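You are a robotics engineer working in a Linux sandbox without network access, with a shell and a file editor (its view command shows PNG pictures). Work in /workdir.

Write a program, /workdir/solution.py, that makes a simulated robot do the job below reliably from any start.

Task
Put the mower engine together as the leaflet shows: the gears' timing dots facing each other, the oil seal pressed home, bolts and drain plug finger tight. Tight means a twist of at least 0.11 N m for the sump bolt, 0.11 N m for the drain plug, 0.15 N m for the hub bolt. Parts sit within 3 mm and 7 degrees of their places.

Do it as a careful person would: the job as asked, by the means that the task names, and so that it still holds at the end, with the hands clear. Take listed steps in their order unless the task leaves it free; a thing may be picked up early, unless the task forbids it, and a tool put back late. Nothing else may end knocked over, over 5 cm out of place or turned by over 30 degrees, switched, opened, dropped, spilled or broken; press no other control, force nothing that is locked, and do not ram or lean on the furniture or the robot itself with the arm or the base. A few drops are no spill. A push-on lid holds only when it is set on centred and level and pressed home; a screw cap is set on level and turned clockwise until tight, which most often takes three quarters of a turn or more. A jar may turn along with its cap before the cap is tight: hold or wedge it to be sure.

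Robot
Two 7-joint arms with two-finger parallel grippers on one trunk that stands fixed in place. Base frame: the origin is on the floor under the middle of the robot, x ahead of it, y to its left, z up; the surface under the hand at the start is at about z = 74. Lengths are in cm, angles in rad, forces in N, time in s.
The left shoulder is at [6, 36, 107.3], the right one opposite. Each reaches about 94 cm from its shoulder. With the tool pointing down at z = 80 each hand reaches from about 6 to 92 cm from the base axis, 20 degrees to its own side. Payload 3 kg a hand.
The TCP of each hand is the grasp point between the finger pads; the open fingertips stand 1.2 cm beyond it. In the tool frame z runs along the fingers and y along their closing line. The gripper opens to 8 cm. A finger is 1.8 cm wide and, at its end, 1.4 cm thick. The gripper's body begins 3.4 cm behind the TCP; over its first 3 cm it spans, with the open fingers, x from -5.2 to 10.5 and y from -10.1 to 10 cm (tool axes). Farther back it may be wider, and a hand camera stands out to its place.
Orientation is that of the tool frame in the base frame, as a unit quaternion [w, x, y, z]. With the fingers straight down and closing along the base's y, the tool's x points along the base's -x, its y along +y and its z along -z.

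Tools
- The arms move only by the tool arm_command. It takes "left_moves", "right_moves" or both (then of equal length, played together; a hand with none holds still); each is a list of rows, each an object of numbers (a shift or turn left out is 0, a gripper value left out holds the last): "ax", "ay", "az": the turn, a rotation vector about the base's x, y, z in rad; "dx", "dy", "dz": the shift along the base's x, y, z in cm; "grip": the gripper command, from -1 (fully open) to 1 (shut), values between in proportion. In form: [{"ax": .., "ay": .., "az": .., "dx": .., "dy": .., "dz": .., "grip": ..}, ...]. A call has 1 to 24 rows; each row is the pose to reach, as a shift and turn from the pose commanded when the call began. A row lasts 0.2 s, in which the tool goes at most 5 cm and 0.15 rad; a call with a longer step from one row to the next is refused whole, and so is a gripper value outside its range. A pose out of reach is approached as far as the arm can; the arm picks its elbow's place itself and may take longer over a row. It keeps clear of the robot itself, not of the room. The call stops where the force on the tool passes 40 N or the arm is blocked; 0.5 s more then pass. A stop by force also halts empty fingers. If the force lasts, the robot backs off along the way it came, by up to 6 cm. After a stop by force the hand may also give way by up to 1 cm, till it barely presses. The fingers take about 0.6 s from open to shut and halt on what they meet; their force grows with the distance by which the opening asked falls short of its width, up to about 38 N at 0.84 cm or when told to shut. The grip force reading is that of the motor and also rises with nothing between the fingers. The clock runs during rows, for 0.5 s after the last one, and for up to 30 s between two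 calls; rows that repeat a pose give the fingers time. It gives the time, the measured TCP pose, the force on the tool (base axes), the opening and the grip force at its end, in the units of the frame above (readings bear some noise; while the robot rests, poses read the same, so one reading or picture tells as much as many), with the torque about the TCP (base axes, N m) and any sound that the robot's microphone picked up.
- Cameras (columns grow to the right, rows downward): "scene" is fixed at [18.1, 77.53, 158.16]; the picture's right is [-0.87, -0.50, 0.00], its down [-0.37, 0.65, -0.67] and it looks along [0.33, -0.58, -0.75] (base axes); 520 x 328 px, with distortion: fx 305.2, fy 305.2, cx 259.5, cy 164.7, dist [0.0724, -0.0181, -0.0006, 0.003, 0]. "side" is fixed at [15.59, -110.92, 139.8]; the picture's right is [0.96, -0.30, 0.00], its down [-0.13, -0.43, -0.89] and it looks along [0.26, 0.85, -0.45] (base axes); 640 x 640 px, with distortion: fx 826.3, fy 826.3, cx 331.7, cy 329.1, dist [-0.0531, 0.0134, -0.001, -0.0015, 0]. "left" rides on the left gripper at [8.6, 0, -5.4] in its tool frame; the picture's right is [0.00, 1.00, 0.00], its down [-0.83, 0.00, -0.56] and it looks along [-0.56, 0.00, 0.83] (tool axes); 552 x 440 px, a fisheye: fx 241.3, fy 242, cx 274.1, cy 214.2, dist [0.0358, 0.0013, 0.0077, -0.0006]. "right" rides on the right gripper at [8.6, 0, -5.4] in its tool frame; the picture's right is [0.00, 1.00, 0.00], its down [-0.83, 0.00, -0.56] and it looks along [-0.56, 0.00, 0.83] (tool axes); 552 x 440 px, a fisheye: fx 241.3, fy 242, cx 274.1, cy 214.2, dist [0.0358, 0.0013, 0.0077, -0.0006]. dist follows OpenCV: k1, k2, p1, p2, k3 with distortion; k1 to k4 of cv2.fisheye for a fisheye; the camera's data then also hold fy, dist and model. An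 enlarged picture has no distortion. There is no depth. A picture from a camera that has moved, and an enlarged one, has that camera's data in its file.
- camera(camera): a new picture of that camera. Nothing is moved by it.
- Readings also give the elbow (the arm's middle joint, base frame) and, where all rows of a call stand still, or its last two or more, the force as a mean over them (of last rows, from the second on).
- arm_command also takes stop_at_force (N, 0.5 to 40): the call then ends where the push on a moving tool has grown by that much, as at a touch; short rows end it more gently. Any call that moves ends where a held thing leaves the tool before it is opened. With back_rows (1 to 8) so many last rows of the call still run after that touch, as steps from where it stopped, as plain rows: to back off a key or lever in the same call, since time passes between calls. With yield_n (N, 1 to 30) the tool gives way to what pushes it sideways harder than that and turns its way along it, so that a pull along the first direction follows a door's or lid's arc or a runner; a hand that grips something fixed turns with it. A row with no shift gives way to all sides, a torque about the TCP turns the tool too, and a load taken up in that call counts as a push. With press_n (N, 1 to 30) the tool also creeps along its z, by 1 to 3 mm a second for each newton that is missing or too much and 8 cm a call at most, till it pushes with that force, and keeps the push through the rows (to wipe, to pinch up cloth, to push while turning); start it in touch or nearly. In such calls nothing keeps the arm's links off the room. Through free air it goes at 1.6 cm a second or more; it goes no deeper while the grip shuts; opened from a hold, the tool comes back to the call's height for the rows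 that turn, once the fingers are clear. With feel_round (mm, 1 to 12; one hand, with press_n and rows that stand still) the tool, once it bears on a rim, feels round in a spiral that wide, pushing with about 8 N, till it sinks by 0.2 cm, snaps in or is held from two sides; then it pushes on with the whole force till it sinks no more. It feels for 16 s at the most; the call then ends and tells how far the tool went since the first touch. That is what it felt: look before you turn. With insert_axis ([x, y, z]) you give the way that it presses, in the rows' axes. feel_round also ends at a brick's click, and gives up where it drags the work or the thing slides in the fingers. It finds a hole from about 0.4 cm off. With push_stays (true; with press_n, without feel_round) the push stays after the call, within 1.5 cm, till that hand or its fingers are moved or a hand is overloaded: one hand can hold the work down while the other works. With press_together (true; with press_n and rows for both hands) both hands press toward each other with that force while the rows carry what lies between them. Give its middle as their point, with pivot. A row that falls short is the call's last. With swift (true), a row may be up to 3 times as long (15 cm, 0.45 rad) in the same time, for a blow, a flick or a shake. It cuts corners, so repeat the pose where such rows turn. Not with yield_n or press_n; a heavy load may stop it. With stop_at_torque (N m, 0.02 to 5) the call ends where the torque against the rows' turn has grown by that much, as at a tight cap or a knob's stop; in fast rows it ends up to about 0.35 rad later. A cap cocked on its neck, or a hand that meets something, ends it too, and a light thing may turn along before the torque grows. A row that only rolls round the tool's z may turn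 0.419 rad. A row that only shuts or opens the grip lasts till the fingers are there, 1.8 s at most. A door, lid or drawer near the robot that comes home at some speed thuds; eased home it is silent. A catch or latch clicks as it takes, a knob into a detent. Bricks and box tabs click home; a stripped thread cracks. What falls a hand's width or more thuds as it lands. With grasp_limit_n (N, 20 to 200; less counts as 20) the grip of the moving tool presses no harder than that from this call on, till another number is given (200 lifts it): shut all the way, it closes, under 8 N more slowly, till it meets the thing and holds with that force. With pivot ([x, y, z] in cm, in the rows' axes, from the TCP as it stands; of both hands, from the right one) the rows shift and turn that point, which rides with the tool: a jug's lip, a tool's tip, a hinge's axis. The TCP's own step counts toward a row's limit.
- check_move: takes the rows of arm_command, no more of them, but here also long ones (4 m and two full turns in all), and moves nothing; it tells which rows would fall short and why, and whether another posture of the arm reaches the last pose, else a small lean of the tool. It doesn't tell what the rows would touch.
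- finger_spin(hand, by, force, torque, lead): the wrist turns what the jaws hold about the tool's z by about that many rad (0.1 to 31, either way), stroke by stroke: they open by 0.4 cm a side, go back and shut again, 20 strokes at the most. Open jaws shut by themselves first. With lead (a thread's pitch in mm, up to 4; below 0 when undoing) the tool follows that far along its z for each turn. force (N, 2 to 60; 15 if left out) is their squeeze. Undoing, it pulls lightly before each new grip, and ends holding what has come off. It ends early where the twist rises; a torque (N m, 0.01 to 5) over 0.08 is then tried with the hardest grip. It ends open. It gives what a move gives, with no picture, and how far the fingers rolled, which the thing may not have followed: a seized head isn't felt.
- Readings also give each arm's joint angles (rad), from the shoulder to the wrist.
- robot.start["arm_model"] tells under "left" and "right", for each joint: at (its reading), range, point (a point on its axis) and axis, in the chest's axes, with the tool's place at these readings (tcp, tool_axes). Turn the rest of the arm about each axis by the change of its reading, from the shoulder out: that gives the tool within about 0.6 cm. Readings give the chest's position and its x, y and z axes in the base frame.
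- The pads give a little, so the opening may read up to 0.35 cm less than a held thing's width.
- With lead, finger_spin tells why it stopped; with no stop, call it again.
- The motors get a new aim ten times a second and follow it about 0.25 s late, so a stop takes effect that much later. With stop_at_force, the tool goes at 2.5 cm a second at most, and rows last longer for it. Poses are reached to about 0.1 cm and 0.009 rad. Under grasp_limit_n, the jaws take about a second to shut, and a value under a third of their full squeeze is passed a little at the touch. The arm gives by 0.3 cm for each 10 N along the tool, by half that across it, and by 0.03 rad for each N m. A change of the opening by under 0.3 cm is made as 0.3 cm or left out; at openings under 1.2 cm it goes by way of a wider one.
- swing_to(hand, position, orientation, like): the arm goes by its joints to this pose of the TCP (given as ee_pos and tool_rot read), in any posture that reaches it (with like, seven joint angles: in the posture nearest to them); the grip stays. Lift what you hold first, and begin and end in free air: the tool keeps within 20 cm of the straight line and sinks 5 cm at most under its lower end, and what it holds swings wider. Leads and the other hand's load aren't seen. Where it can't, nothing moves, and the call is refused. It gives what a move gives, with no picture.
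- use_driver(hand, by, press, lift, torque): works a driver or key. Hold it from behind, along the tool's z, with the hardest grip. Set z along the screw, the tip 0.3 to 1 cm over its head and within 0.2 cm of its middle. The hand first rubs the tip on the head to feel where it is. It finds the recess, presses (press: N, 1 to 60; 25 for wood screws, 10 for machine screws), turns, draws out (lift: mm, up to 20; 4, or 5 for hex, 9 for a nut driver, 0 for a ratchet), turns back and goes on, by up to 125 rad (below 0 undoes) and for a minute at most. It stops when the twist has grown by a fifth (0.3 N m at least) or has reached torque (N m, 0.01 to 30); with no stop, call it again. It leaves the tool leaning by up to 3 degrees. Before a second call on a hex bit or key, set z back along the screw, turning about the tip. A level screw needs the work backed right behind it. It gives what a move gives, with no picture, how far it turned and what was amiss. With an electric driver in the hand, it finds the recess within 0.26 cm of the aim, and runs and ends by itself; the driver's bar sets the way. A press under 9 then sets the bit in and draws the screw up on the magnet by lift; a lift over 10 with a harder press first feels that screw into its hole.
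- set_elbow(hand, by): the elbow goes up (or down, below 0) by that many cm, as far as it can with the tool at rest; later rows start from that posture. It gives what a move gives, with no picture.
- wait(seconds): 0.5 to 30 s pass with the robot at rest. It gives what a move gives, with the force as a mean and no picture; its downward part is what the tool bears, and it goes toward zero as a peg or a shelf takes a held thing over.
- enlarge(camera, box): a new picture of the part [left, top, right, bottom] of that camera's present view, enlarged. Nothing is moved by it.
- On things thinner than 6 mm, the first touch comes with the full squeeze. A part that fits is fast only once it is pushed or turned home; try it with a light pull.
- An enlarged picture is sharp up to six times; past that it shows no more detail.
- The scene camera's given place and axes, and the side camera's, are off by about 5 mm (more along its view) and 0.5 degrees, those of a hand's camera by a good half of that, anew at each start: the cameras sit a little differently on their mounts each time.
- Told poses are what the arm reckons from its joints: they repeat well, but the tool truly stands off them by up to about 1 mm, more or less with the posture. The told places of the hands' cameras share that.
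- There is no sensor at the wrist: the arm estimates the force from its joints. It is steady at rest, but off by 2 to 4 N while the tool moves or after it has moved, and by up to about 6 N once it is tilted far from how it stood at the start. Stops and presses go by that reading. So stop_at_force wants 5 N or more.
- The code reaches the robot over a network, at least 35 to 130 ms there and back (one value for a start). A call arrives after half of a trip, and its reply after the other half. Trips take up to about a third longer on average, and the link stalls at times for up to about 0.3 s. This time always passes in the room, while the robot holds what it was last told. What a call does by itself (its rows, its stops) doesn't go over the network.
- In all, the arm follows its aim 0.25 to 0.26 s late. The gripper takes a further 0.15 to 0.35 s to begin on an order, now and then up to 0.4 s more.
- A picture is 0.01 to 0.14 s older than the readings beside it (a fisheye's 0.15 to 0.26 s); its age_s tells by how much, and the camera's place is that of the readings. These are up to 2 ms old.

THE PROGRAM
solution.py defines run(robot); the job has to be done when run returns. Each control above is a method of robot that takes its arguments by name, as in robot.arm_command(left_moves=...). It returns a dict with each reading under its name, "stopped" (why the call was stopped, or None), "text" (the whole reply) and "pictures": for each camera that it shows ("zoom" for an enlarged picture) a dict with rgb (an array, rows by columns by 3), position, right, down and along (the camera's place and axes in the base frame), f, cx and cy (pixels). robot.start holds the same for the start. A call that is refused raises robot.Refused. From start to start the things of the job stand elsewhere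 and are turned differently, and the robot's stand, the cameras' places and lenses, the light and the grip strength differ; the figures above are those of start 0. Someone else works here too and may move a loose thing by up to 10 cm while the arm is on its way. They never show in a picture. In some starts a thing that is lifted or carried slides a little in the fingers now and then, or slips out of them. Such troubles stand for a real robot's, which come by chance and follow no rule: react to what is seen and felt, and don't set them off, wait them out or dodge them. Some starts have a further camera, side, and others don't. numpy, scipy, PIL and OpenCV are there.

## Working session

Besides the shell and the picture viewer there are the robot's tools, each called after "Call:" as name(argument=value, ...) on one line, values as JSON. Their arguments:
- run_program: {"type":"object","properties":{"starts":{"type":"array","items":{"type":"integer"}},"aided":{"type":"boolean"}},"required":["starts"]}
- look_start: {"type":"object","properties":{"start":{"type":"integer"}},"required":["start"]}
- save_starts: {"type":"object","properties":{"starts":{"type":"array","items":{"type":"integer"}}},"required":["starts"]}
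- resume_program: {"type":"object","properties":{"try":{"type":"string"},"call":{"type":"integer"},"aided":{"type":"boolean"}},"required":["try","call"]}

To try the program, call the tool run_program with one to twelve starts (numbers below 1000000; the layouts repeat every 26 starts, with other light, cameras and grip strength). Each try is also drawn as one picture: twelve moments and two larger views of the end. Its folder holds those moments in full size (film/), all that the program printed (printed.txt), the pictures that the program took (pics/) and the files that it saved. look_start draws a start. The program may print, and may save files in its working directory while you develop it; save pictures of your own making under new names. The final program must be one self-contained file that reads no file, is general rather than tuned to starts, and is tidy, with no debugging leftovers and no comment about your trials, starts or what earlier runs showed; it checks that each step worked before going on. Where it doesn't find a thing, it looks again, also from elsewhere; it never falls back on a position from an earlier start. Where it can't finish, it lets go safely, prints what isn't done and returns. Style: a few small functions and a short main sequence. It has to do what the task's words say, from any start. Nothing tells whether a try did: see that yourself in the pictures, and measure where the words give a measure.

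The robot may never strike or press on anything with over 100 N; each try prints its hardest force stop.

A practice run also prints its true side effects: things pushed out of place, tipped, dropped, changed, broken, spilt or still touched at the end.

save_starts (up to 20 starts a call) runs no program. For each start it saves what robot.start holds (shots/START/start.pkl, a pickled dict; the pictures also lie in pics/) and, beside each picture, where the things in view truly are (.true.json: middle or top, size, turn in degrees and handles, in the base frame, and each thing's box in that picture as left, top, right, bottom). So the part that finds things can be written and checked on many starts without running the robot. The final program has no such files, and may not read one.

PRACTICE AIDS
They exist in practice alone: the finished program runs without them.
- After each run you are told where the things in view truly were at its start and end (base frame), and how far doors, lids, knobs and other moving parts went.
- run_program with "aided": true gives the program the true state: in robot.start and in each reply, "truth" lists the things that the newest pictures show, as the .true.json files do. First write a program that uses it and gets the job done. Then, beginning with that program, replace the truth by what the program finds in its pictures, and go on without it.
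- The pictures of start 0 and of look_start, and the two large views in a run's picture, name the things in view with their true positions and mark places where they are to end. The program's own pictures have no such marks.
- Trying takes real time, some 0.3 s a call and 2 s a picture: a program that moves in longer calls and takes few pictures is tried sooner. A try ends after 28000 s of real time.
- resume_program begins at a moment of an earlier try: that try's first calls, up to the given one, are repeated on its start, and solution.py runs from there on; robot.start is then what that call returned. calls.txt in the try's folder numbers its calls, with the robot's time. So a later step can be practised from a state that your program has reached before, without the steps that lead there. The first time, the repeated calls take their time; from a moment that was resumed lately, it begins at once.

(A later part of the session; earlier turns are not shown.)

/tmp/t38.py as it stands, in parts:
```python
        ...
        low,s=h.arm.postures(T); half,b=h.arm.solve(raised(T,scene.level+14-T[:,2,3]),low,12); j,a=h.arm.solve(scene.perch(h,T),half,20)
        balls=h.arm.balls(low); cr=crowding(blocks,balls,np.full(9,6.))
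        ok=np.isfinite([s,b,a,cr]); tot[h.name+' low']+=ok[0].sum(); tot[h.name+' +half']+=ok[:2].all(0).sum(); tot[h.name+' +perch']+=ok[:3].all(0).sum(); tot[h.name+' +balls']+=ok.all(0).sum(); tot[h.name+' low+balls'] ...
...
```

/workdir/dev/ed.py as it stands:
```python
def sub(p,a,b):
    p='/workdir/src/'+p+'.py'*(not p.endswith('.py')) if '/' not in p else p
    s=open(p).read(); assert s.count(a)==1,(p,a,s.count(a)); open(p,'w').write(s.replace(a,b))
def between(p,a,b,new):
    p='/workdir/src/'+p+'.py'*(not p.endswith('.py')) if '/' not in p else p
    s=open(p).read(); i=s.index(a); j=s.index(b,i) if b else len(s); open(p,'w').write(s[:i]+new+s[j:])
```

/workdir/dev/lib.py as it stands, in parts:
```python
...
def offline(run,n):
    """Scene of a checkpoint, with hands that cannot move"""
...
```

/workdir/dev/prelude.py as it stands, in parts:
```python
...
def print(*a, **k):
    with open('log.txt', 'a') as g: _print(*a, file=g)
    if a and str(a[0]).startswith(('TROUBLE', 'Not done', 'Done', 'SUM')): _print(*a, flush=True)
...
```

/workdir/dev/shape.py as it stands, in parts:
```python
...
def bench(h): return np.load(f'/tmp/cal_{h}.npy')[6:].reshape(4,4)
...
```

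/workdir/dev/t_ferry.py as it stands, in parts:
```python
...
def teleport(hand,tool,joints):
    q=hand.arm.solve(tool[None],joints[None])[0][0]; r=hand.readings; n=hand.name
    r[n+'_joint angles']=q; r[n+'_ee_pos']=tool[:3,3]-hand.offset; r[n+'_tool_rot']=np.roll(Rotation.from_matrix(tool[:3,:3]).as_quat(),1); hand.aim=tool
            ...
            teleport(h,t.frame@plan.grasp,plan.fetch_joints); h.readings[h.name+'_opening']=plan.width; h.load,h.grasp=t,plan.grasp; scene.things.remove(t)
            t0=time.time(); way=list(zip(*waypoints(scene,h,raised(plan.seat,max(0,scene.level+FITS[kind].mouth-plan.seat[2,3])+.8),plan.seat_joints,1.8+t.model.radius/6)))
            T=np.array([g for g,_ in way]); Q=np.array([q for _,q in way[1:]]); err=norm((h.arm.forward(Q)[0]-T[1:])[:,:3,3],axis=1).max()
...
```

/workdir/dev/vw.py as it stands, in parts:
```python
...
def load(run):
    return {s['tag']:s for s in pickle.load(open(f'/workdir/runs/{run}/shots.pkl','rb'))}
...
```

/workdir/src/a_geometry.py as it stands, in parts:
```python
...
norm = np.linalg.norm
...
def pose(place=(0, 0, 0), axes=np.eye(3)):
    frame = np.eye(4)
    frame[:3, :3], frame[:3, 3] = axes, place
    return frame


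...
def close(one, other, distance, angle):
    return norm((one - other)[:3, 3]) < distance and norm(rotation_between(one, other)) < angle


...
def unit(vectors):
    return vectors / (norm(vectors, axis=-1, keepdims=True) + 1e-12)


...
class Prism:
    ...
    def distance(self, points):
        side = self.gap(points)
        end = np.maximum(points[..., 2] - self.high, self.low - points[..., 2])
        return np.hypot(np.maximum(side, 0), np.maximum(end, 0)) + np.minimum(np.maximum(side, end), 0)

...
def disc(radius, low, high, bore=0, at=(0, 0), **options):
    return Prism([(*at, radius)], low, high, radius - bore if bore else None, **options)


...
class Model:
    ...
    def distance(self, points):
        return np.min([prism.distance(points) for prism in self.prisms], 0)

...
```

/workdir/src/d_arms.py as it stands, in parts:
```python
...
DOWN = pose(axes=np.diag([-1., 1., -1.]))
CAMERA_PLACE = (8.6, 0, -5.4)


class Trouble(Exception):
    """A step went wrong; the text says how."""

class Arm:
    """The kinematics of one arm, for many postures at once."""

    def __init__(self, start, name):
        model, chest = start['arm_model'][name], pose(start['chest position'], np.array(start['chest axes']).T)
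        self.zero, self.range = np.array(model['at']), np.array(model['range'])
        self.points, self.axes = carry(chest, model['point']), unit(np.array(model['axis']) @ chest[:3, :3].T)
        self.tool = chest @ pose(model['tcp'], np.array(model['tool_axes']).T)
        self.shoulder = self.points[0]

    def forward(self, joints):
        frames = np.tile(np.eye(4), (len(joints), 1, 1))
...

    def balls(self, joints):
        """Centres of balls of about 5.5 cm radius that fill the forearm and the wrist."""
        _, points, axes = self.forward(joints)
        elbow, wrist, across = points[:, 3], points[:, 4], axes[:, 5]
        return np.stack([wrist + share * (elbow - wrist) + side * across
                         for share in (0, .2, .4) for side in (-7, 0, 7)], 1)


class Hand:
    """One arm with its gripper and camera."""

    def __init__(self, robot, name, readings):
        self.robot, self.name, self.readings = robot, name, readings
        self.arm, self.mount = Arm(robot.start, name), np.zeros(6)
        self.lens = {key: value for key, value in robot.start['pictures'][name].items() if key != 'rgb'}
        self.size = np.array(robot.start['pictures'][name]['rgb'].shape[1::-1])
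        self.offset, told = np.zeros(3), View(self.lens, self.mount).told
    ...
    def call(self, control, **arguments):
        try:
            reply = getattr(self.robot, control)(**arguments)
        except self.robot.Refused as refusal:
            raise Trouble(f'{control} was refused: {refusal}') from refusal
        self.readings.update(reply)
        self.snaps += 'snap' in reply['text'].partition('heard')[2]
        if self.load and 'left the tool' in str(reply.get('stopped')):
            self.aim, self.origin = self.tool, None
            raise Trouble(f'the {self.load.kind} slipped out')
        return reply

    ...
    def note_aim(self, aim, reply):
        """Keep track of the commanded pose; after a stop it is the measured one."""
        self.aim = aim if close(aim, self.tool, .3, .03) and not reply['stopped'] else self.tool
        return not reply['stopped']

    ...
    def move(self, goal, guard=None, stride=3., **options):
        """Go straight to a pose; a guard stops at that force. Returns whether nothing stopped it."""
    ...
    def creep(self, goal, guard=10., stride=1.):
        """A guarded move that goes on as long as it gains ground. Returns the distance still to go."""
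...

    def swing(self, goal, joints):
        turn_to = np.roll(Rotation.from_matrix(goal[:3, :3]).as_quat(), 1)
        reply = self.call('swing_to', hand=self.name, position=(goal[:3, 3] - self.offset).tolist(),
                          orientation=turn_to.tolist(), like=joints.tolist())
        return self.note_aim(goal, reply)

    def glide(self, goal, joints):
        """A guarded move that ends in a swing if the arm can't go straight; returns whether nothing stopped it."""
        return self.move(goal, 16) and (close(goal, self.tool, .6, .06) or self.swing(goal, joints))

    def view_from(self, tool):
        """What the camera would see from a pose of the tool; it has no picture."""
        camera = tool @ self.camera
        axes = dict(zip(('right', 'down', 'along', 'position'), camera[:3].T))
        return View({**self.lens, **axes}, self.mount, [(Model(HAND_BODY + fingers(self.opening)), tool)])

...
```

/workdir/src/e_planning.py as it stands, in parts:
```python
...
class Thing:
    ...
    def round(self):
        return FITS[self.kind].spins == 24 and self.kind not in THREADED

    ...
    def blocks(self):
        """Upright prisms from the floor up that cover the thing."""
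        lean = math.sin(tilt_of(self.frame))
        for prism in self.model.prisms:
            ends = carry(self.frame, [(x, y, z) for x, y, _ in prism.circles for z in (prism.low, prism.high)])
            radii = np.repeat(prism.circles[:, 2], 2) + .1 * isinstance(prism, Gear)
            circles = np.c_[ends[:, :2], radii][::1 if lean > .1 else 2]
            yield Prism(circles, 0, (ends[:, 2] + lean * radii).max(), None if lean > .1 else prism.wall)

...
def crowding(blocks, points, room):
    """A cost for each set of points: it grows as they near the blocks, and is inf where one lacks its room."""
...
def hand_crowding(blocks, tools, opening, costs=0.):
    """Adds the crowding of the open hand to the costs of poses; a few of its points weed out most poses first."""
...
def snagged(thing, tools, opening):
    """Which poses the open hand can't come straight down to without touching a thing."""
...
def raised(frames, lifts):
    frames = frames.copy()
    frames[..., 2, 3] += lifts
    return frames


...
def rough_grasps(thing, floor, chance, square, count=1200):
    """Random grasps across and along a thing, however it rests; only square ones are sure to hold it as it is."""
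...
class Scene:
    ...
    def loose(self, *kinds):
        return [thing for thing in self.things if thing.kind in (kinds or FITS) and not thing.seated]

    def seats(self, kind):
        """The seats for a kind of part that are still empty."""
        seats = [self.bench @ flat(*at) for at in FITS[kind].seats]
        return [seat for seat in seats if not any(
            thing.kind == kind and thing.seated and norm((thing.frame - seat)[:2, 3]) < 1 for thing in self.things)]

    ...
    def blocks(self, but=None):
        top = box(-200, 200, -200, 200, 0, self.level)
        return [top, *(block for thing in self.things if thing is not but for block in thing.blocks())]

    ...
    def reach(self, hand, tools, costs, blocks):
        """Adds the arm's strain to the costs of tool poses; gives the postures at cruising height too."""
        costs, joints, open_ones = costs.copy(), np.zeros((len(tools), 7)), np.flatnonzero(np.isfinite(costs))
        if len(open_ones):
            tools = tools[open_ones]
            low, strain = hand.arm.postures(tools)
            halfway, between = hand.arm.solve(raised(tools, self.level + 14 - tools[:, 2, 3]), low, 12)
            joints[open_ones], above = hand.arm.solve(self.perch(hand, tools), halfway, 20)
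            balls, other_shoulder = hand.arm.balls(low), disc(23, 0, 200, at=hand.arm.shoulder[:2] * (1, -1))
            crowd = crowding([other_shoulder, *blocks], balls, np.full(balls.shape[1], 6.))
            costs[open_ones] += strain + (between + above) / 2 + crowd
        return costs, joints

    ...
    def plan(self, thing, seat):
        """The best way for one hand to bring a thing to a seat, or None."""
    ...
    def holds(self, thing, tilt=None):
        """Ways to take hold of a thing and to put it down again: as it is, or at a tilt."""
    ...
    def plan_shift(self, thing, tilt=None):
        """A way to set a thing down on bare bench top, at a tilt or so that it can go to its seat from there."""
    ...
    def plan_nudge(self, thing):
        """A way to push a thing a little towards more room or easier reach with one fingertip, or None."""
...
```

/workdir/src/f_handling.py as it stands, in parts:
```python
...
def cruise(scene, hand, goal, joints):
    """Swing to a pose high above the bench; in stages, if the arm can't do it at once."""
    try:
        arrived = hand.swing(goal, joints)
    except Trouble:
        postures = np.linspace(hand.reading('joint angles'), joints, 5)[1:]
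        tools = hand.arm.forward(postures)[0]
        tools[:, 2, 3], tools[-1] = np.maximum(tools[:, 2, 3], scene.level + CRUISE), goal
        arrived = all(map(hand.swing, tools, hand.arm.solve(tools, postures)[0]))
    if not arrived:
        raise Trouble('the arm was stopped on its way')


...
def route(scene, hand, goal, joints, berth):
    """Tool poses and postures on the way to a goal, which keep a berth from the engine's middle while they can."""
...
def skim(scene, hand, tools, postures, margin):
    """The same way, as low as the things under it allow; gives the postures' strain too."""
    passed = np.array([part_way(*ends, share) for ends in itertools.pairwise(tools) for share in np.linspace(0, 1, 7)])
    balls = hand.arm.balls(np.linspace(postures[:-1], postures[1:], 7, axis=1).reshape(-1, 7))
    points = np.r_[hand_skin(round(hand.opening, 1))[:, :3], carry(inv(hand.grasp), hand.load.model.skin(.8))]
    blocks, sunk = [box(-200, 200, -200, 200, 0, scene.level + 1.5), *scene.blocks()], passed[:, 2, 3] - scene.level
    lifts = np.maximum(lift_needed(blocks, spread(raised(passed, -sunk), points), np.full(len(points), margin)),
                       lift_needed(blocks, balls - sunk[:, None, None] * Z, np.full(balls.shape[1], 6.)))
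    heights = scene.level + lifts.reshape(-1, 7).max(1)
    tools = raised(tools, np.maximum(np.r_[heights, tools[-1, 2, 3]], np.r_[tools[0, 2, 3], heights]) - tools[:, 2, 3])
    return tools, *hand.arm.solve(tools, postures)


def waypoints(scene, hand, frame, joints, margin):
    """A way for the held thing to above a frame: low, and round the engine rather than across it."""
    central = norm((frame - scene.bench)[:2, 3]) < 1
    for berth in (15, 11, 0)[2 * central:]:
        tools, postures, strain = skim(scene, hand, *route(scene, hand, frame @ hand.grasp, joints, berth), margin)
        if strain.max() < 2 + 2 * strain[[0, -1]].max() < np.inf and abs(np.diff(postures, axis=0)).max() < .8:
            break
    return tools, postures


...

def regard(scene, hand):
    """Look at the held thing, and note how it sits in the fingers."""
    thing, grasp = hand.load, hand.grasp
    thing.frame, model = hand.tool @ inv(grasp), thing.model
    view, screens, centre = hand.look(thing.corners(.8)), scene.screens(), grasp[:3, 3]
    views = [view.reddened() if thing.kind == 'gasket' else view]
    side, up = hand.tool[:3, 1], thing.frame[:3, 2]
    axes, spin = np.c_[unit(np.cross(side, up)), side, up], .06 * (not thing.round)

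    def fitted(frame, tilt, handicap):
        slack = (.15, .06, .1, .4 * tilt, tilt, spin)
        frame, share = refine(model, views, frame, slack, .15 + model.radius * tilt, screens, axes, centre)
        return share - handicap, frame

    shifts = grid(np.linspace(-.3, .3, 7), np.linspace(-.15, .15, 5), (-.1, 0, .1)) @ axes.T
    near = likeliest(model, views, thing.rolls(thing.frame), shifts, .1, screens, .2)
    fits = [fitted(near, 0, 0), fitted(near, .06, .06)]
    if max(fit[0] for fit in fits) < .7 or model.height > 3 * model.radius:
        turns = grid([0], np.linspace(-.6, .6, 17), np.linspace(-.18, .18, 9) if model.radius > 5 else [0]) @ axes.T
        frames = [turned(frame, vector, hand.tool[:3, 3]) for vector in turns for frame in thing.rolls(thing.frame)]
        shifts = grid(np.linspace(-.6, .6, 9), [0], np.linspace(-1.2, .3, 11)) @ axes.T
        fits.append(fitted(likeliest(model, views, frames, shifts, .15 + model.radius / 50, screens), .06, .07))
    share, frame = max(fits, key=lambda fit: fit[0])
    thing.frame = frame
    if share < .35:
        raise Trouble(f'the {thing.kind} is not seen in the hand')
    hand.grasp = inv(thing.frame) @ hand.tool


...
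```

View /tmp/m.png

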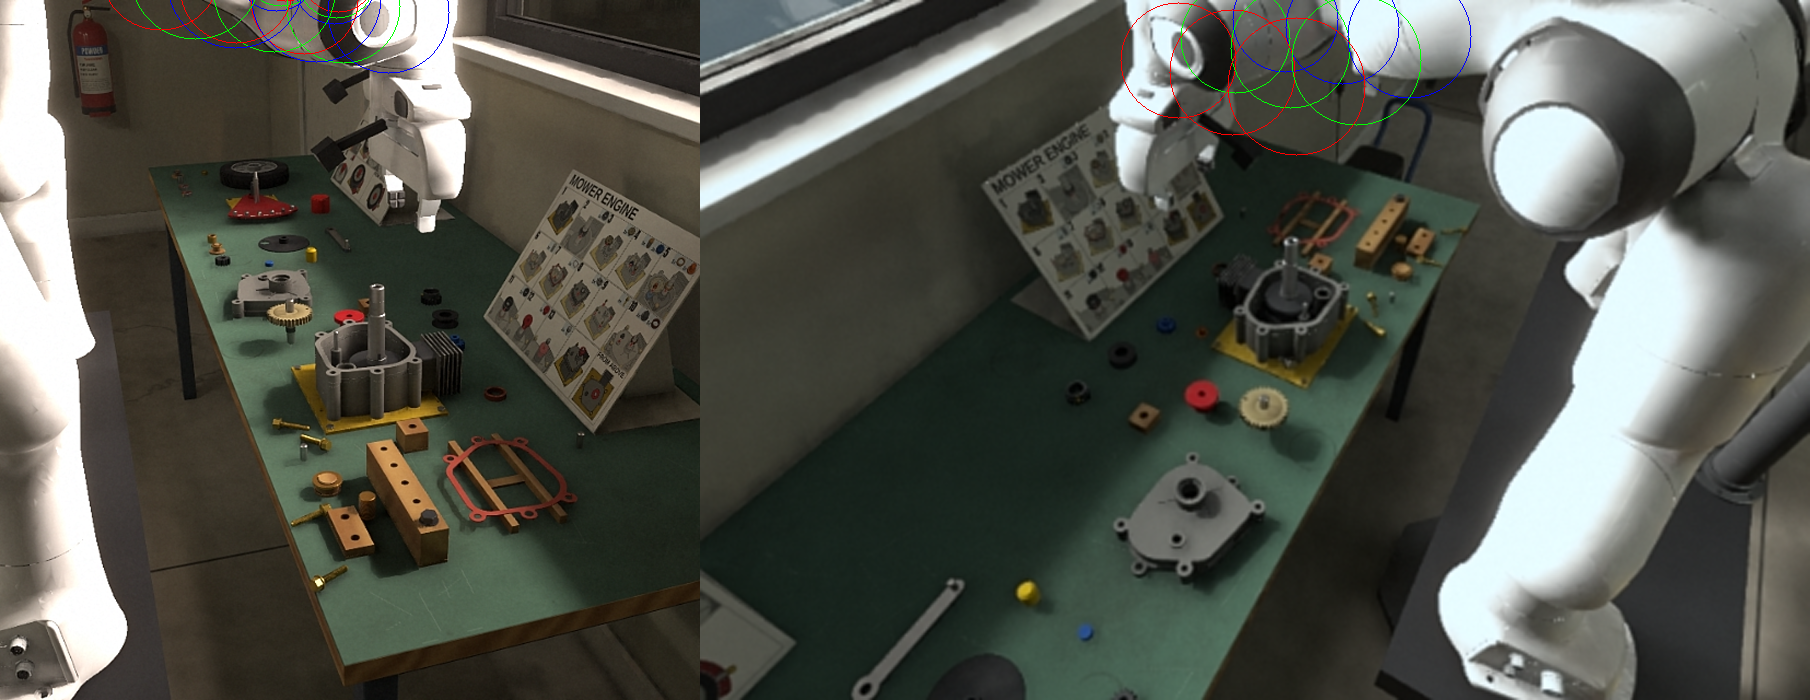

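```bash
cd /workdir && cat > /tmp/e5.py <<'EOF'
from ed import *
sub('d_arms','''CAMERA_PLACE = (8.6, 0, -5.4)
''','''CAMERA_PLACE = (8.6, 0, -5.4)
FOREARM = np.array([(0, 2, 6), (0, -8, 5.7), (.18, -8.5, 4.7), (.34, -8, 4.7), (.5, -4, 5.5), (.62, 0, 6)])
''')
sub('d_arms','''        self.shoulder = self.points[0]
''','''        self.shoulder = self.points[0]
        self.other_shoulder = disc(23, 0, 200, at=self.shoulder[:2] * (1, -1))
''')
between('d_arms','    def balls(self','class Hand:','''    def balls(self, joints):
        """Centres of the balls that fill the FOREARM: each lies a share of the way to the elbow, and to one side."""
        _, points, axes = self.forward(joints)
        elbow, wrist, across = points[:, 3], points[:, 4], axes[:, 5]
        return np.stack([wrist + share * (elbow - wrist) + side * across for share, side, _ in FOREARM], 1)


''')
sub('e_planning','''            balls, other_shoulder = hand.arm.balls(low), disc(23, 0, 200, at=hand.arm.shoulder[:2] * (1, -1))
            crowd = crowding([other_shoulder, *blocks], balls, np.full(balls.shape[1], 6.))
''','''            crowd = crowding([hand.arm.other_shoulder, *blocks], hand.arm.balls(low), FOREARM[:, 2])
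''')
sub('e_planning','''+ .1 * isinstance(prism, Gear)
''','''+ .14 * (isinstance(prism, Gear) or self.kind == 'racks')
''')
sub('f_handling','''balls - sunk[:, None, None] * Z, np.full(balls.shape[1], 6.)))''','''balls - sunk[:, None, None] * Z, FOREARM[:, 2] + 1))''')
between('f_handling','def waypoints(','def regard(','''def waypoints(scene, hand, frame, joints, tries):
    """A way for the held thing to above a frame: low and round the engine at first, higher and straighter on later tries."""
    central, margin = norm((frame - scene.bench)[:2, 3]) < 1, 1.8 + hand.load.model.radius / 6 + 2.2 * tries
    for berth in (15, 11, 0)[2 if central else tries:]:
        tools, postures, strain = skim(scene, hand, *route(scene, hand, frame @ hand.grasp, joints, berth), margin)
        strain += crowding([hand.arm.other_shoulder], hand.arm.balls(postures), FOREARM[:, 2])
        if strain.max() < 2 + 2 * strain[[0, -1]].max() < np.inf and abs(np.diff(postures, axis=0)).max() < .8:
            break
    return tools, postures


def ferry(scene, hand, frame, joints):
    """Carry the held thing to above a frame; where it doesn't get on, go back a little and try another way."""
    for tries in range(3):
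        hand.creep(waypoints(scene, hand, frame, joints, tries)[0][0], 30)
        if hand.load.model.radius > 5 or tries:
            regard(scene, hand)
        for tool, posture in zip(*waypoints(scene, hand, frame, joints, tries)):
            before = hand.aim
            if not close(tool, before, .2, .02) and not hand.glide(tool, posture):
                hand.creep(before, 20)
                break
        else:
            return
    raise Trouble(f'the {hand.load.kind} met something on its way')


''')
between('d_arms','    def swing(self','    def view_from(','''    def swing(self, goal, joints):
        """Go to a pose by the joints; returns whether nothing stopped it, or None where the arm finds no way."""
        turn_to = np.roll(Rotation.from_matrix(goal[:3, :3]).as_quat(), 1)
        with contextlib.suppress(Refusal):
            return self.note_aim(goal, self.call('swing_to', hand=self.name, position=(goal[:3, 3] - self.offset).tolist(),
                                                 orientation=turn_to.tolist(), like=joints.tolist()))

    def glide(self, goal, joints):
        """A guarded move that ends in a swing if the arm can't go straight; returns whether it got there."""
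        return self.move(goal, 16) and (close(goal, self.tool, .6, .06) or self.swing(goal, joints))

''')
sub('d_arms','''class Arm:''','''class Refusal(Trouble):
    """The robot did not take a call."""


class Arm:''')
sub('d_arms',"raise Trouble(f'{control} was refused","raise Refusal(f'{control} was refused")
sub('f_handling','''    try:
        arrived = hand.swing(goal, joints)
    except Trouble:
''','''    arrived = hand.swing(goal, joints)
    if arrived is None:
''')
sub('f_handling',"'the arm was stopped on its way'","'the arm did not get there'")
sub('/workdir/dev/t_ferry.py','plan.seat_joints,1.8+t.model.radius/6)','plan.seat_joints,0)')
EOF
dev/r /tmp/e5.py; sed -i 's/np.full(9,6.)/FOREARM[:,2]/; /^for r,n in first/d' /tmp/t38.py; dev/r /tmp/t38.py | cut -c1-250 | sed -n '3,4p;12p'
cat > /tmp/t30.py <<'EOF'
from dry import *
exec(open('/workdir/dev/t_ferry.py').read().split('runs=')[0])
scene=offline('046_start30',297); t=scene.loose('strainer')[0]; plan=scene.plan(t,scene.seats('strainer')[0]); h=plan.hand; print(h.name,plan.cost)
teleport(h,t.frame@plan.grasp,plan.fetch_joints); h.readings[h.name+'_opening']=plan.width; h.load,h.grasp=t,plan.grasp; scene.things.remove(t)
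T,Q=waypoints(scene,h,raised(plan.seat,2.2),plan.seat_joints,0); B=h.arm.balls(Q)
print(np.c_[T[:,:3,3],norm(B[...,:2]-(6,-36),axis=-1).min(1),B[:,0]].round(1))
q=np.array([[1.3671733027215174,0.5357865210268443,-0.08738057962884752,1.8595495523840844,-0.5579145453420716,1.2144846395186635,-0.6641502227395958]])
print('refused',h.arm.balls(q)[0].round(1),norm(h.arm.balls(q)[0,:,:2]-(6,-36),axis=-1),h.arm.forward(q)[1][0,3])
r=scene.hands[1]; goal=pose((30,-62,scene.level+38))@DOWN; print('parked',r.arm.forward(r.arm.postures(goal[None])[0])[1][0].round(1).tolist())
EOF
dev/r /tmp/t30.py; grep -m1 "meet the other arm" runs/046_start30/log.txt | cut -c200-600;  grep -c "meet the" runs/04[3-6]*/log.txt | grep -v ":0"
```

```text
{'free': 208, 'left low': np.int64(102), 'left +half': np.int64(102), 'left +perch': np.int64(102), 'left +balls': np.int64(0), 'left low+balls': np.int64(0), 'right low': np.int64(0), 'right +half': np.int64(0), 'right +perch': np.int64(0), 'right +
(2.6, 'left', [1, 1, 1, 0], [0.24, -0.11, -0.96], 0.69)
[(np.float64(4.979883222561635), 'left'), (np.float64(5.044968759720193), 'left')]
left 3.5134512513213836
[[ 43.   16.8  83.2  60.7  50.   20.6 104.3]
 [ 42.7  10.2  91.3  49.2  46.4   8.3 113.5]
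 [ 42.1   3.6  94.9  40.5  40.9  -0.4 117.1]
 [ 40.4  -3.   97.3  33.5  34.6  -6.7 118.8]
 [ 37.5  -9.7  97.3  28.6  28.2 -11.3 117.8]]
refused [[ 23.  -17.5 108.6]
 [ 14.  -16.1 104.6]
 [ 11.8 -10.5 108.4]
 [ 10.6  -5.7 112.2]
 [ 12.7  -1.3 117.4]
 [ 15.1   1.8 121.7]] [25.145 21.466 26.157 30.698 35.313 38.864] [ 11.407  13.419 130.277]
parked [[6.0, -36.0, 107.3], [6.0, -36.0, 107.3], [-6.9, -22.0, 132.5], [-2.4, -26.9, 137.5], [24.0, -55.5, 132.7], [24.0, -55.5, 132.7], [30.0, -62.0, 122.0]]
reach, approached as far as the arm can: row 2 (row 2: the arm would meet the other arm; short by 1.1 cm and 0.017 rad)
runs/046_start30/log.txt:4
```

```bash
cd /workdir && cat > /tmp/t38b.py <<'EOF'
from dry import *
scene=offline('046_start38',1485); t=scene.loose('hub bolt')[0]; blocks=scene.blocks(t); h=scene.hands[0]; out=[]
for g in rough_grasps(t,scene.level,scene.chance,False,4000):
    T=t.frame@g.tools; c=hand_crowding(blocks,T,g.opening,g.cost); k=np.flatnonzero(np.isfinite(c)); k=k[~snagged(t,T[k],g.opening)] if len(k) else k
    if not len(k): continue
    T=T[k]; low,s=h.arm.postures(T)
    for i in np.flatnonzero(np.isfinite(s)):
        B=h.arm.balls(low[i:i+1])[0]; d=np.array([b.distance(B)-FOREARM[:,2] for b in blocks]); j=np.unravel_index(d.argmin(),d.shape)
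        out.append((round(float(d.min()),1),int(j[1]),(B[j[1]]-scene.bench[:3,3]).round(1).tolist(),round(float(blocks[j[0]].high-scene.level),1),T[i,:3,2].round(2).tolist(),low[i].round(2).tolist()))
out.sort(reverse=True); print(len(out)); print(*out[::max(1,len(out)//9)],sep='\n')
EOF
dev/r /tmp/t38b.py
```

```text
76
(-0.2, 1, [7.0, 3.8, 20.0], 18.8, [0.27, -0.24, -0.93], [0.3, 1.33, 0.05, 0.82, 0.17, 0.66, -0.34])
(-1.5, 1, [5.1, 4.4, 18.4], 18.8, [0.3, -0.16, -0.94], [0.22, 1.31, 0.2, 0.9, -0.2, 0.62, -3.24])
(-1.8, 2, [-0.0, 4.3, 21.2], 18.9, [0.26, -0.11, -0.96], [0.34, 1.39, -0.01, 0.71, 0.03, 0.75, -0.08])
(-2.1, 2, [0.0, 3.7, 21.2], 18.9, [0.19, -0.03, -0.98], [0.35, 1.48, -0.02, 0.49, -0.02, 0.97, -0.07])
(-2.2, 1, [5.4, 2.9, 18.4], 18.8, [0.31, -0.13, -0.94], [0.34, 1.3, -0.01, 0.89, 0.05, 0.62, -0.08])
(-2.4, 1, [4.4, 3.9, 17.1], 18.8, [0.37, -0.15, -0.92], [0.28, 1.29, 0.1, 0.94, -0.12, 0.51, -3.16])
(-2.6, 1, [4.7, 3.2, 18.3], 18.8, [0.31, -0.13, -0.94], [0.34, 1.26, -0.01, 0.98, 0.06, 0.56, -0.1])
(-2.9, 1, [4.3, 3.3, 17.4], 18.8, [0.39, -0.18, -0.9], [0.34, 1.25, -0.0, 1.02, 0.1, 0.43, -0.14])
(-3.2, 1, [4.0, 3.2, 16.6], 18.8, [0.41, -0.17, -0.9], [0.35, 1.26, -0.01, 1.02, 0.08, 0.4, -0.12])
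(-4.3, 1, [3.5, 1.9, 14.4], 18.8, [0.44, 0.18, -0.88], [0.41, 1.39, -0.1, 0.73, -0.39, 0.7, -2.08])
```

```bash
cd /workdir && cat > /tmp/t38c.py <<'EOF'
from dry import *
n=int(sys.argv[1]); scene=offline('046_start38',n); t=scene.loose('hub bolt')[0]
for k in range(3):
    t0=time.time(); H=scene.holds(t); t1=time.time(); p=scene.plan_shift(t); t2=time.time(); q=scene.plan_nudge(t)
    print(n,[(round(float(h.cost),1),h.hand.name,(t.frame@h.grasp)[:3,2].round(2).tolist()) for h in H],f'{t1-t0:.0f}s',p and round(p.cost,1),f'{t2-t1:.0f}s',q and (round(q.cost,1),unit((q.seat-t.frame)[:3,3]).round(2)),flush=True)
EOF
dev/r /tmp/t38c.py 1485 & dev/r /tmp/t38c.py 1614; wait
```

```text
1485 [(4.5, 'left', [0.21, -0.2, -0.96])] 11s 5.8 26s (np.float64(1.4), array([-0.78, -0.63,  0.  ]))
1614 [(8.6, 'left', [0.12, -0.38, -0.92])] 35s None 34s None
1485 [(6.0, 'left', [0.19, -0.21, -0.96])] 27s 5.4 21s (np.float64(7.5), array([-0.15,  0.99,  0.  ]))
1614 [] 32s None 37s (np.float64(10.8), array([-0.42, -0.91,  0.  ]))
1485 [(5.3, 'left', [0.26, -0.25, -0.93])] 22s 5.5 23s (np.float64(10.2), array([ 0.07, -1.  ,  0.  ]))
1614 [] 41s None 33s (np.float64(8.6), array([-0.11,  0.99,  0.  ]))
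```

```bash
cd /workdir && for s in 8 10 11 28 29 38; do echo "$s: $(sed -n '/reseat_dowel/,/install.*drain/p' runs/046_start$s/log.txt | grep -E 'GAUGE|>> push' | cut -c1-50 | tr '\n' ';')"; echo "   $(grep -E 'TWIST|>> tighten' runs/046_start$s/log.txt | sed -E 's/>> tighten [0-9]+ t[0-9]+ ([a-z]+).*/|\1/; s/TWIST//' | tr '\n' ' ')"; echo "   $(grep -B12 -E '^CHECKPOINT.*(bolt@|plug@)' runs/046_start$s/log.txt | grep GAUGE | awk '{print $2,$6}' | tr '\n' ';')"; done; grep -hE "stopped in|passed its" runs/046_start*/log.txt | grep -E "'stop_at_force': (16|30|20)" | cut -c1-170 | head
```

```text
8: GAUGE dowel 0.02 z 6.82 share 0.63;GAUGE dowel 0.15 z 6.95 share 0.54;>> push 974 t1992 dowel@[-1.9, -6.3, 8.0] ;
   |sump  -0.01  0.00  0.01  -0.04  -0.05  0.11  -0.11  0.16 |sump  -0.11  -0.01  0.13  -0.15  0.05  0.08  0.12  0.25 |sump  -0.11  0.10  0.08  0.16 |sump  -0.03  -0.01  -0.01  -0.01  -0.02  0.00  -0.08  0.08  0.16 |drain  -0.01  0.01  0.07  -0.10  0.21 |hub  -0.24  0.30 
   sump 6.87;sump 6.95;sump 6.85;sump 7.01;drain 10.37;hub 16.52;
10: GAUGE dowel -0.08 z 6.72 share 0.71;GAUGE dowel 0.32 z 7.12 share 0.54;>> push 993 t2155 dowel@[-0.9, 11.0, 8.0] ;
   |sump  -0.02  -0.02  -0.02  -0.01  -0.13  0.12  -0.03  -0.04  0.24 |sump  -0.09  -0.02  0.10  -0.14  -0.07  0.20 |sump  -0.01  -0.02  -0.02  -0.12  -0.07  0.21 |sump  -0.03  0.00  -0.01  -0.02  -0.03  -0.02  -0.06  0.17 |drain  0.16 |hub  -0.02  -0.03  -0.03  0.01  0.01  0.01  -0.23  -0.05  0.21 
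   sump 6.93;sump 6.97;sump 6.89;sump 6.96;drain 10.63;hub 16.47;
11: GAUGE dowel -0.05 z 6.75 share 0.69;GAUGE dowel -0.01 z 6.79 share 0.49;
   |sump  0.12  0.07  0.12  -0.00  0.11  0.11  -0.11  0.25 |sump  -0.08  -0.04  -0.01  0.05  0.30 |sump  0.00  0.01  0.00  -0.02  -0.02  -0.01  -0.15  -0.16  0.17 |sump  -0.02  -0.02  -0.01  -0.15  -0.04  0.12  0.21 |drain  0.09  0.02  -0.13  -0.03  0.05  0.04  -0.24  0.07  0.34 |hub  0.17  0.09  0.17  0.26 
   sump 7.01;sump 6.94;sump 6.91;sump 6.98;drain 10.42;hub 16.62;
28: GAUGE dowel -0.18 z 6.62 share 0.76;GAUGE dowel -0.07 z 6.73 share 0.79;
   |sump  -0.01  -0.03  -0.02  -0.17  0.06  0.16 |sump  -0.15  -0.08  0.08  -0.13  0.05  0.34 |sump  0.28 |sump  -0.14  -0.01  0.16 |drain  0.01  -0.02  -0.00  -0.01  -0.01  0.02  0.38 |hub  -0.06  -0.09  0.49 
   sump 6.93;sump 6.86;sump 7.02;sump 6.88;drain 10.40;hub 16.55;
29: GAUGE dowel 0.15 z 6.95 share 0.62;>> push 913 t1903 dowel@[-0.9, 11.0, 8.0] ;GAUGE dowel -0.08 z 6.72 share 0.68;
   |sump  -0.12  0.21 |sump  -0.16  0.03  0.18 |sump  -0.01  -0.02  -0.01  -0.02  0.01  -0.01  0.00  0.02  0.00  -0.16  -0.02  0.22 |sump  0.00  -0.02  -0.02  -0.09  0.22 |drain  -0.15  0.09  0.11  -0.25  0.35 |hub  -0.03  -0.01  -0.11  -0.12  0.17  0.37 
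   sump 6.91;sump 7.02;sump 6.79;sump 7.04;drain 10.41;hub 16.59;
38: GAUGE dowel -0.05 z 6.75 share 0.59;GAUGE dowel 0.14 z 6.94 share 0.60;>> push 1261 t2785 dowel@[-1.9, -6.3, 8.0] ;
   |sump  -0.02  -0.01  -0.03  -0.02  -0.02  -0.02  -0.16  0.03  0.18 |sump  -0.01  -0.01  -0.02  -0.05  -0.09  0.31 |sump  0.01  0.05  -0.06  0.08  -0.05  -0.01  0.13  0.06  0.10  0.10  0.10  0.00  -0.17  0.13  0.16 |sump  -0.02  -0.02  -0.02  -0.03  -0.01  -0.02  -0.13  0.16 |drain  0.00  -0.01  -0.01  0.00  0.01  -0.01  -0.09  0.05  0.15 
   sump 6.91;sump 7.00;sump 6.92;sump 6.86;drain 10.32;
   1156 t2414 arm_c r 18x[0.0, 0.0, 15.1, 0.0, 0.0, 0.0] {'stop_at_force': 30} -> [-13.53, 5.95, 4.05] side -54 tilt 39.9 F[1.2, 1.2, 1.5] M[0.28, 0.24, -0.29] o0.0 g0.0 
   807 t1816 arm_c r 15x[0.0, 0.0, 12.96, 0.0, 0.0, 0.0] {'stop_at_force': 30} -> [-2.38, -16.96, 3.39] side -117 tilt 2.3 F[-0.5, 0.4, -0.8] M[-0.3, -0.07, 0.12] o0.0 g2
```

```bash
cd /workdir && grep -lc "crack" runs/04[3-6]*/log.txt; sed -n '/>> tighten.*drain/,/>> install/p' runs/046_start10/log.txt | grep -E "GAUGE|TWIST|stop_at_torque|TRUTH|8x.*g0.0 " | sed -E 's/ F\[[^]]*\]//; s/\[0.0, 0.0, 0.0, -?0.0+1?, -?0.0+1?,/[/; s/; the commanded.*//; s/ tilt [0-9.]+//' | cut -c1-210; grep -h "TRUTH" runs/046_start*/log.txt | grep -o "('drain[^)]*)" | sort | uniq -c | head
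```

```text
   1053 t2280 arm_c r 8x[0.0, 0.0, -0.04, 0.0, 0.0, 1.75] g0.0 {'grasp_limit_n': 200} -> [-2.88, 5.75, 14.04] side -20 M[-0.07, 0.14, 0.11] o1.78 g27.5 w9
   1055 t2284 arm_c r 8x[0.0, 0.0, -0.04, 0.0, 0.0, 1.75] g0.0 {'grasp_limit_n': 200} -> [-2.94, 5.75, 14.03] side -20 M[-0.5, -0.07, 0.22] o1.78 g28.0 w8
   1057 t2290 arm_c r 8x[0.0, 0.0, -0.04, 0.0, 0.0, 1.75] g0.0 {'grasp_limit_n': 200} -> [-2.92, 5.74, 13.99] side -20 M[-0.33, -0.01, 0.18] o1.57 g27.8 w9
   1059 t2296 arm_c r 8x[0.0, 0.0, -0.04, 0.0, 0.0, 1.75] g0.0 {'grasp_limit_n': 200} -> [-2.93, 5.77, 13.96] side -20 M[-0.39, -0.04, 0.15] o1.78 g27.6 w9
   1061 t2301 arm_c r 8x[0.0, 0.0, -0.04, 0.0, 0.0, 1.75] g0.0 {'grasp_limit_n': 200} -> [-2.9, 5.74, 13.86] side -20 M[-0.43, -0.09, 0.24] o1.78 g27.4 w11
   1063 t2306 arm_c r 8x[0.0, 0.0, -0.04, 0.0, 0.0, 1.75] g0.0 {'grasp_limit_n': 200} -> [-2.95, 5.76, 13.82] side -20 M[-0.35, -0.01, 0.09] o1.61 g28.0 w11
   1065 t2312 arm_c r 8x[0.0, 0.0, -0.04, 0.0, 0.0, 1.75] g0.0 {'grasp_limit_n': 200} -> [-2.89, 5.74, 13.78] side -20 M[-0.03, -0.12, 0.15] o1.78 g28.1 w9
GAUGE drain plug -0.05 z 10.77 share 0.76
   1072 t2322 arm_c r 8x[0.17, 0.13, 0.0, 0.01, -0.0, 1.75] g0.0 {'grasp_limit_n': 200} -> [-2.91, 5.76, 13.79] side -20 M[-0.35, -0.29, 0.05] o1.78 g28.6 w4
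   1074 t2328 arm_c r 8x[0.0, 0.0, -0.04, -0.0, 0.0, 1.75] g0.0 {'grasp_limit_n': 200} -> [-2.91, 5.76, 13.64] side -20 M[-0.18, -0.03, -0.11] o1.65 g28.2 w9
   1076 t2333 arm_c r 8x[0.0, 0.0, -0.04, 0.0, -0.0, 1.75] g0.0 {'grasp_limit_n': 200} -> [-2.93, 5.74, 13.65] side -20 M[-0.24, -0.03, 0.22] o1.78 g27.5 w9
   1078 t2339 arm_c r 8x[0.0, 0.0, -0.04, 0.0, -0.0, 1.75] g0.0 {'grasp_limit_n': 200} -> [-2.91, 5.77, 13.6] side -20 M[-0.43, 0.04, 0.18] o1.82 g27.5 w10
   1080 t2344 arm_c r 8x[0.0, 0.0, -0.04, 0.0, -0.0, 1.75] g0.0 {'grasp_limit_n': 200} -> [-2.92, 5.77, 13.57] side -20 M[-0.35, -0.02, 0.12] o1.61 g27.5 w10
   1082 t2349 arm_c r 8x[0.0, 0.0, -0.04, 0.0, -0.0, 1.75] g0.0 {'grasp_limit_n': 200} -> [-2.96, 5.77, 13.54] side -20 M[-0.36, -0.12, 0.33] o1.78 g28.2 w14
   1083 t2351 arm_c r 5x[ -1.75] {'stop_at_torque': 0.2} -> [-2.97, 5.77, 13.49] side -120 M[-0.15, 0.24, 0.2] o1.78 g27.6 w12
   1084 t2354 arm_c r 8x[0.0, 0.0, -0.04, 0.0, -0.0, 1.75] g0.0 {'grasp_limit_n': 200} -> [-2.9, 5.75, 13.48] side -20 M[-0.21, 0.11, -0.07] o1.78 g27.8 w9
   1085 t2355 arm_c r 5x[ -1.75] {'stop_at_torque': 0.2} -> [-2.91, 5.74, 13.47] side -27 M[-0.16, 0.05, 0.3] o1.78 g28.3 w6 stopped in row 2 (right hand): the torque grew by the amount asked
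   1086 t2358 arm_c r 8x[ -0.02] g0.0  -> [-2.9, 5.73, 13.47] side -28 M[-0.14, -0.02, 0.09] o1.82 g28.2 w11
TWIST 0.16
GAUGE drain plug 0.12 z 10.63 share 0.76
  TRUTH []
```

```bash
cd /workdir; ls; wc -l src/*.py; ls runs | tail -12
```

```text
dev
pics
runs
shots
solution.py
src
start0
   271 src/a_geometry.py
    81 src/b_models.py
   198 src/c_vision.py
   209 src/d_arms.py
   458 src/e_planning.py
   221 src/f_handling.py
   127 src/g_survey.py
   355 src/h_recognise.py
   303 src/i_steps.py
    38 src/z_main.py
  2261 total
045_start33
045_start34
045_start35
045_start36
045_start37
046_start10
046_start11
046_start28
046_start29
046_start30
046_start38
046_start8
```

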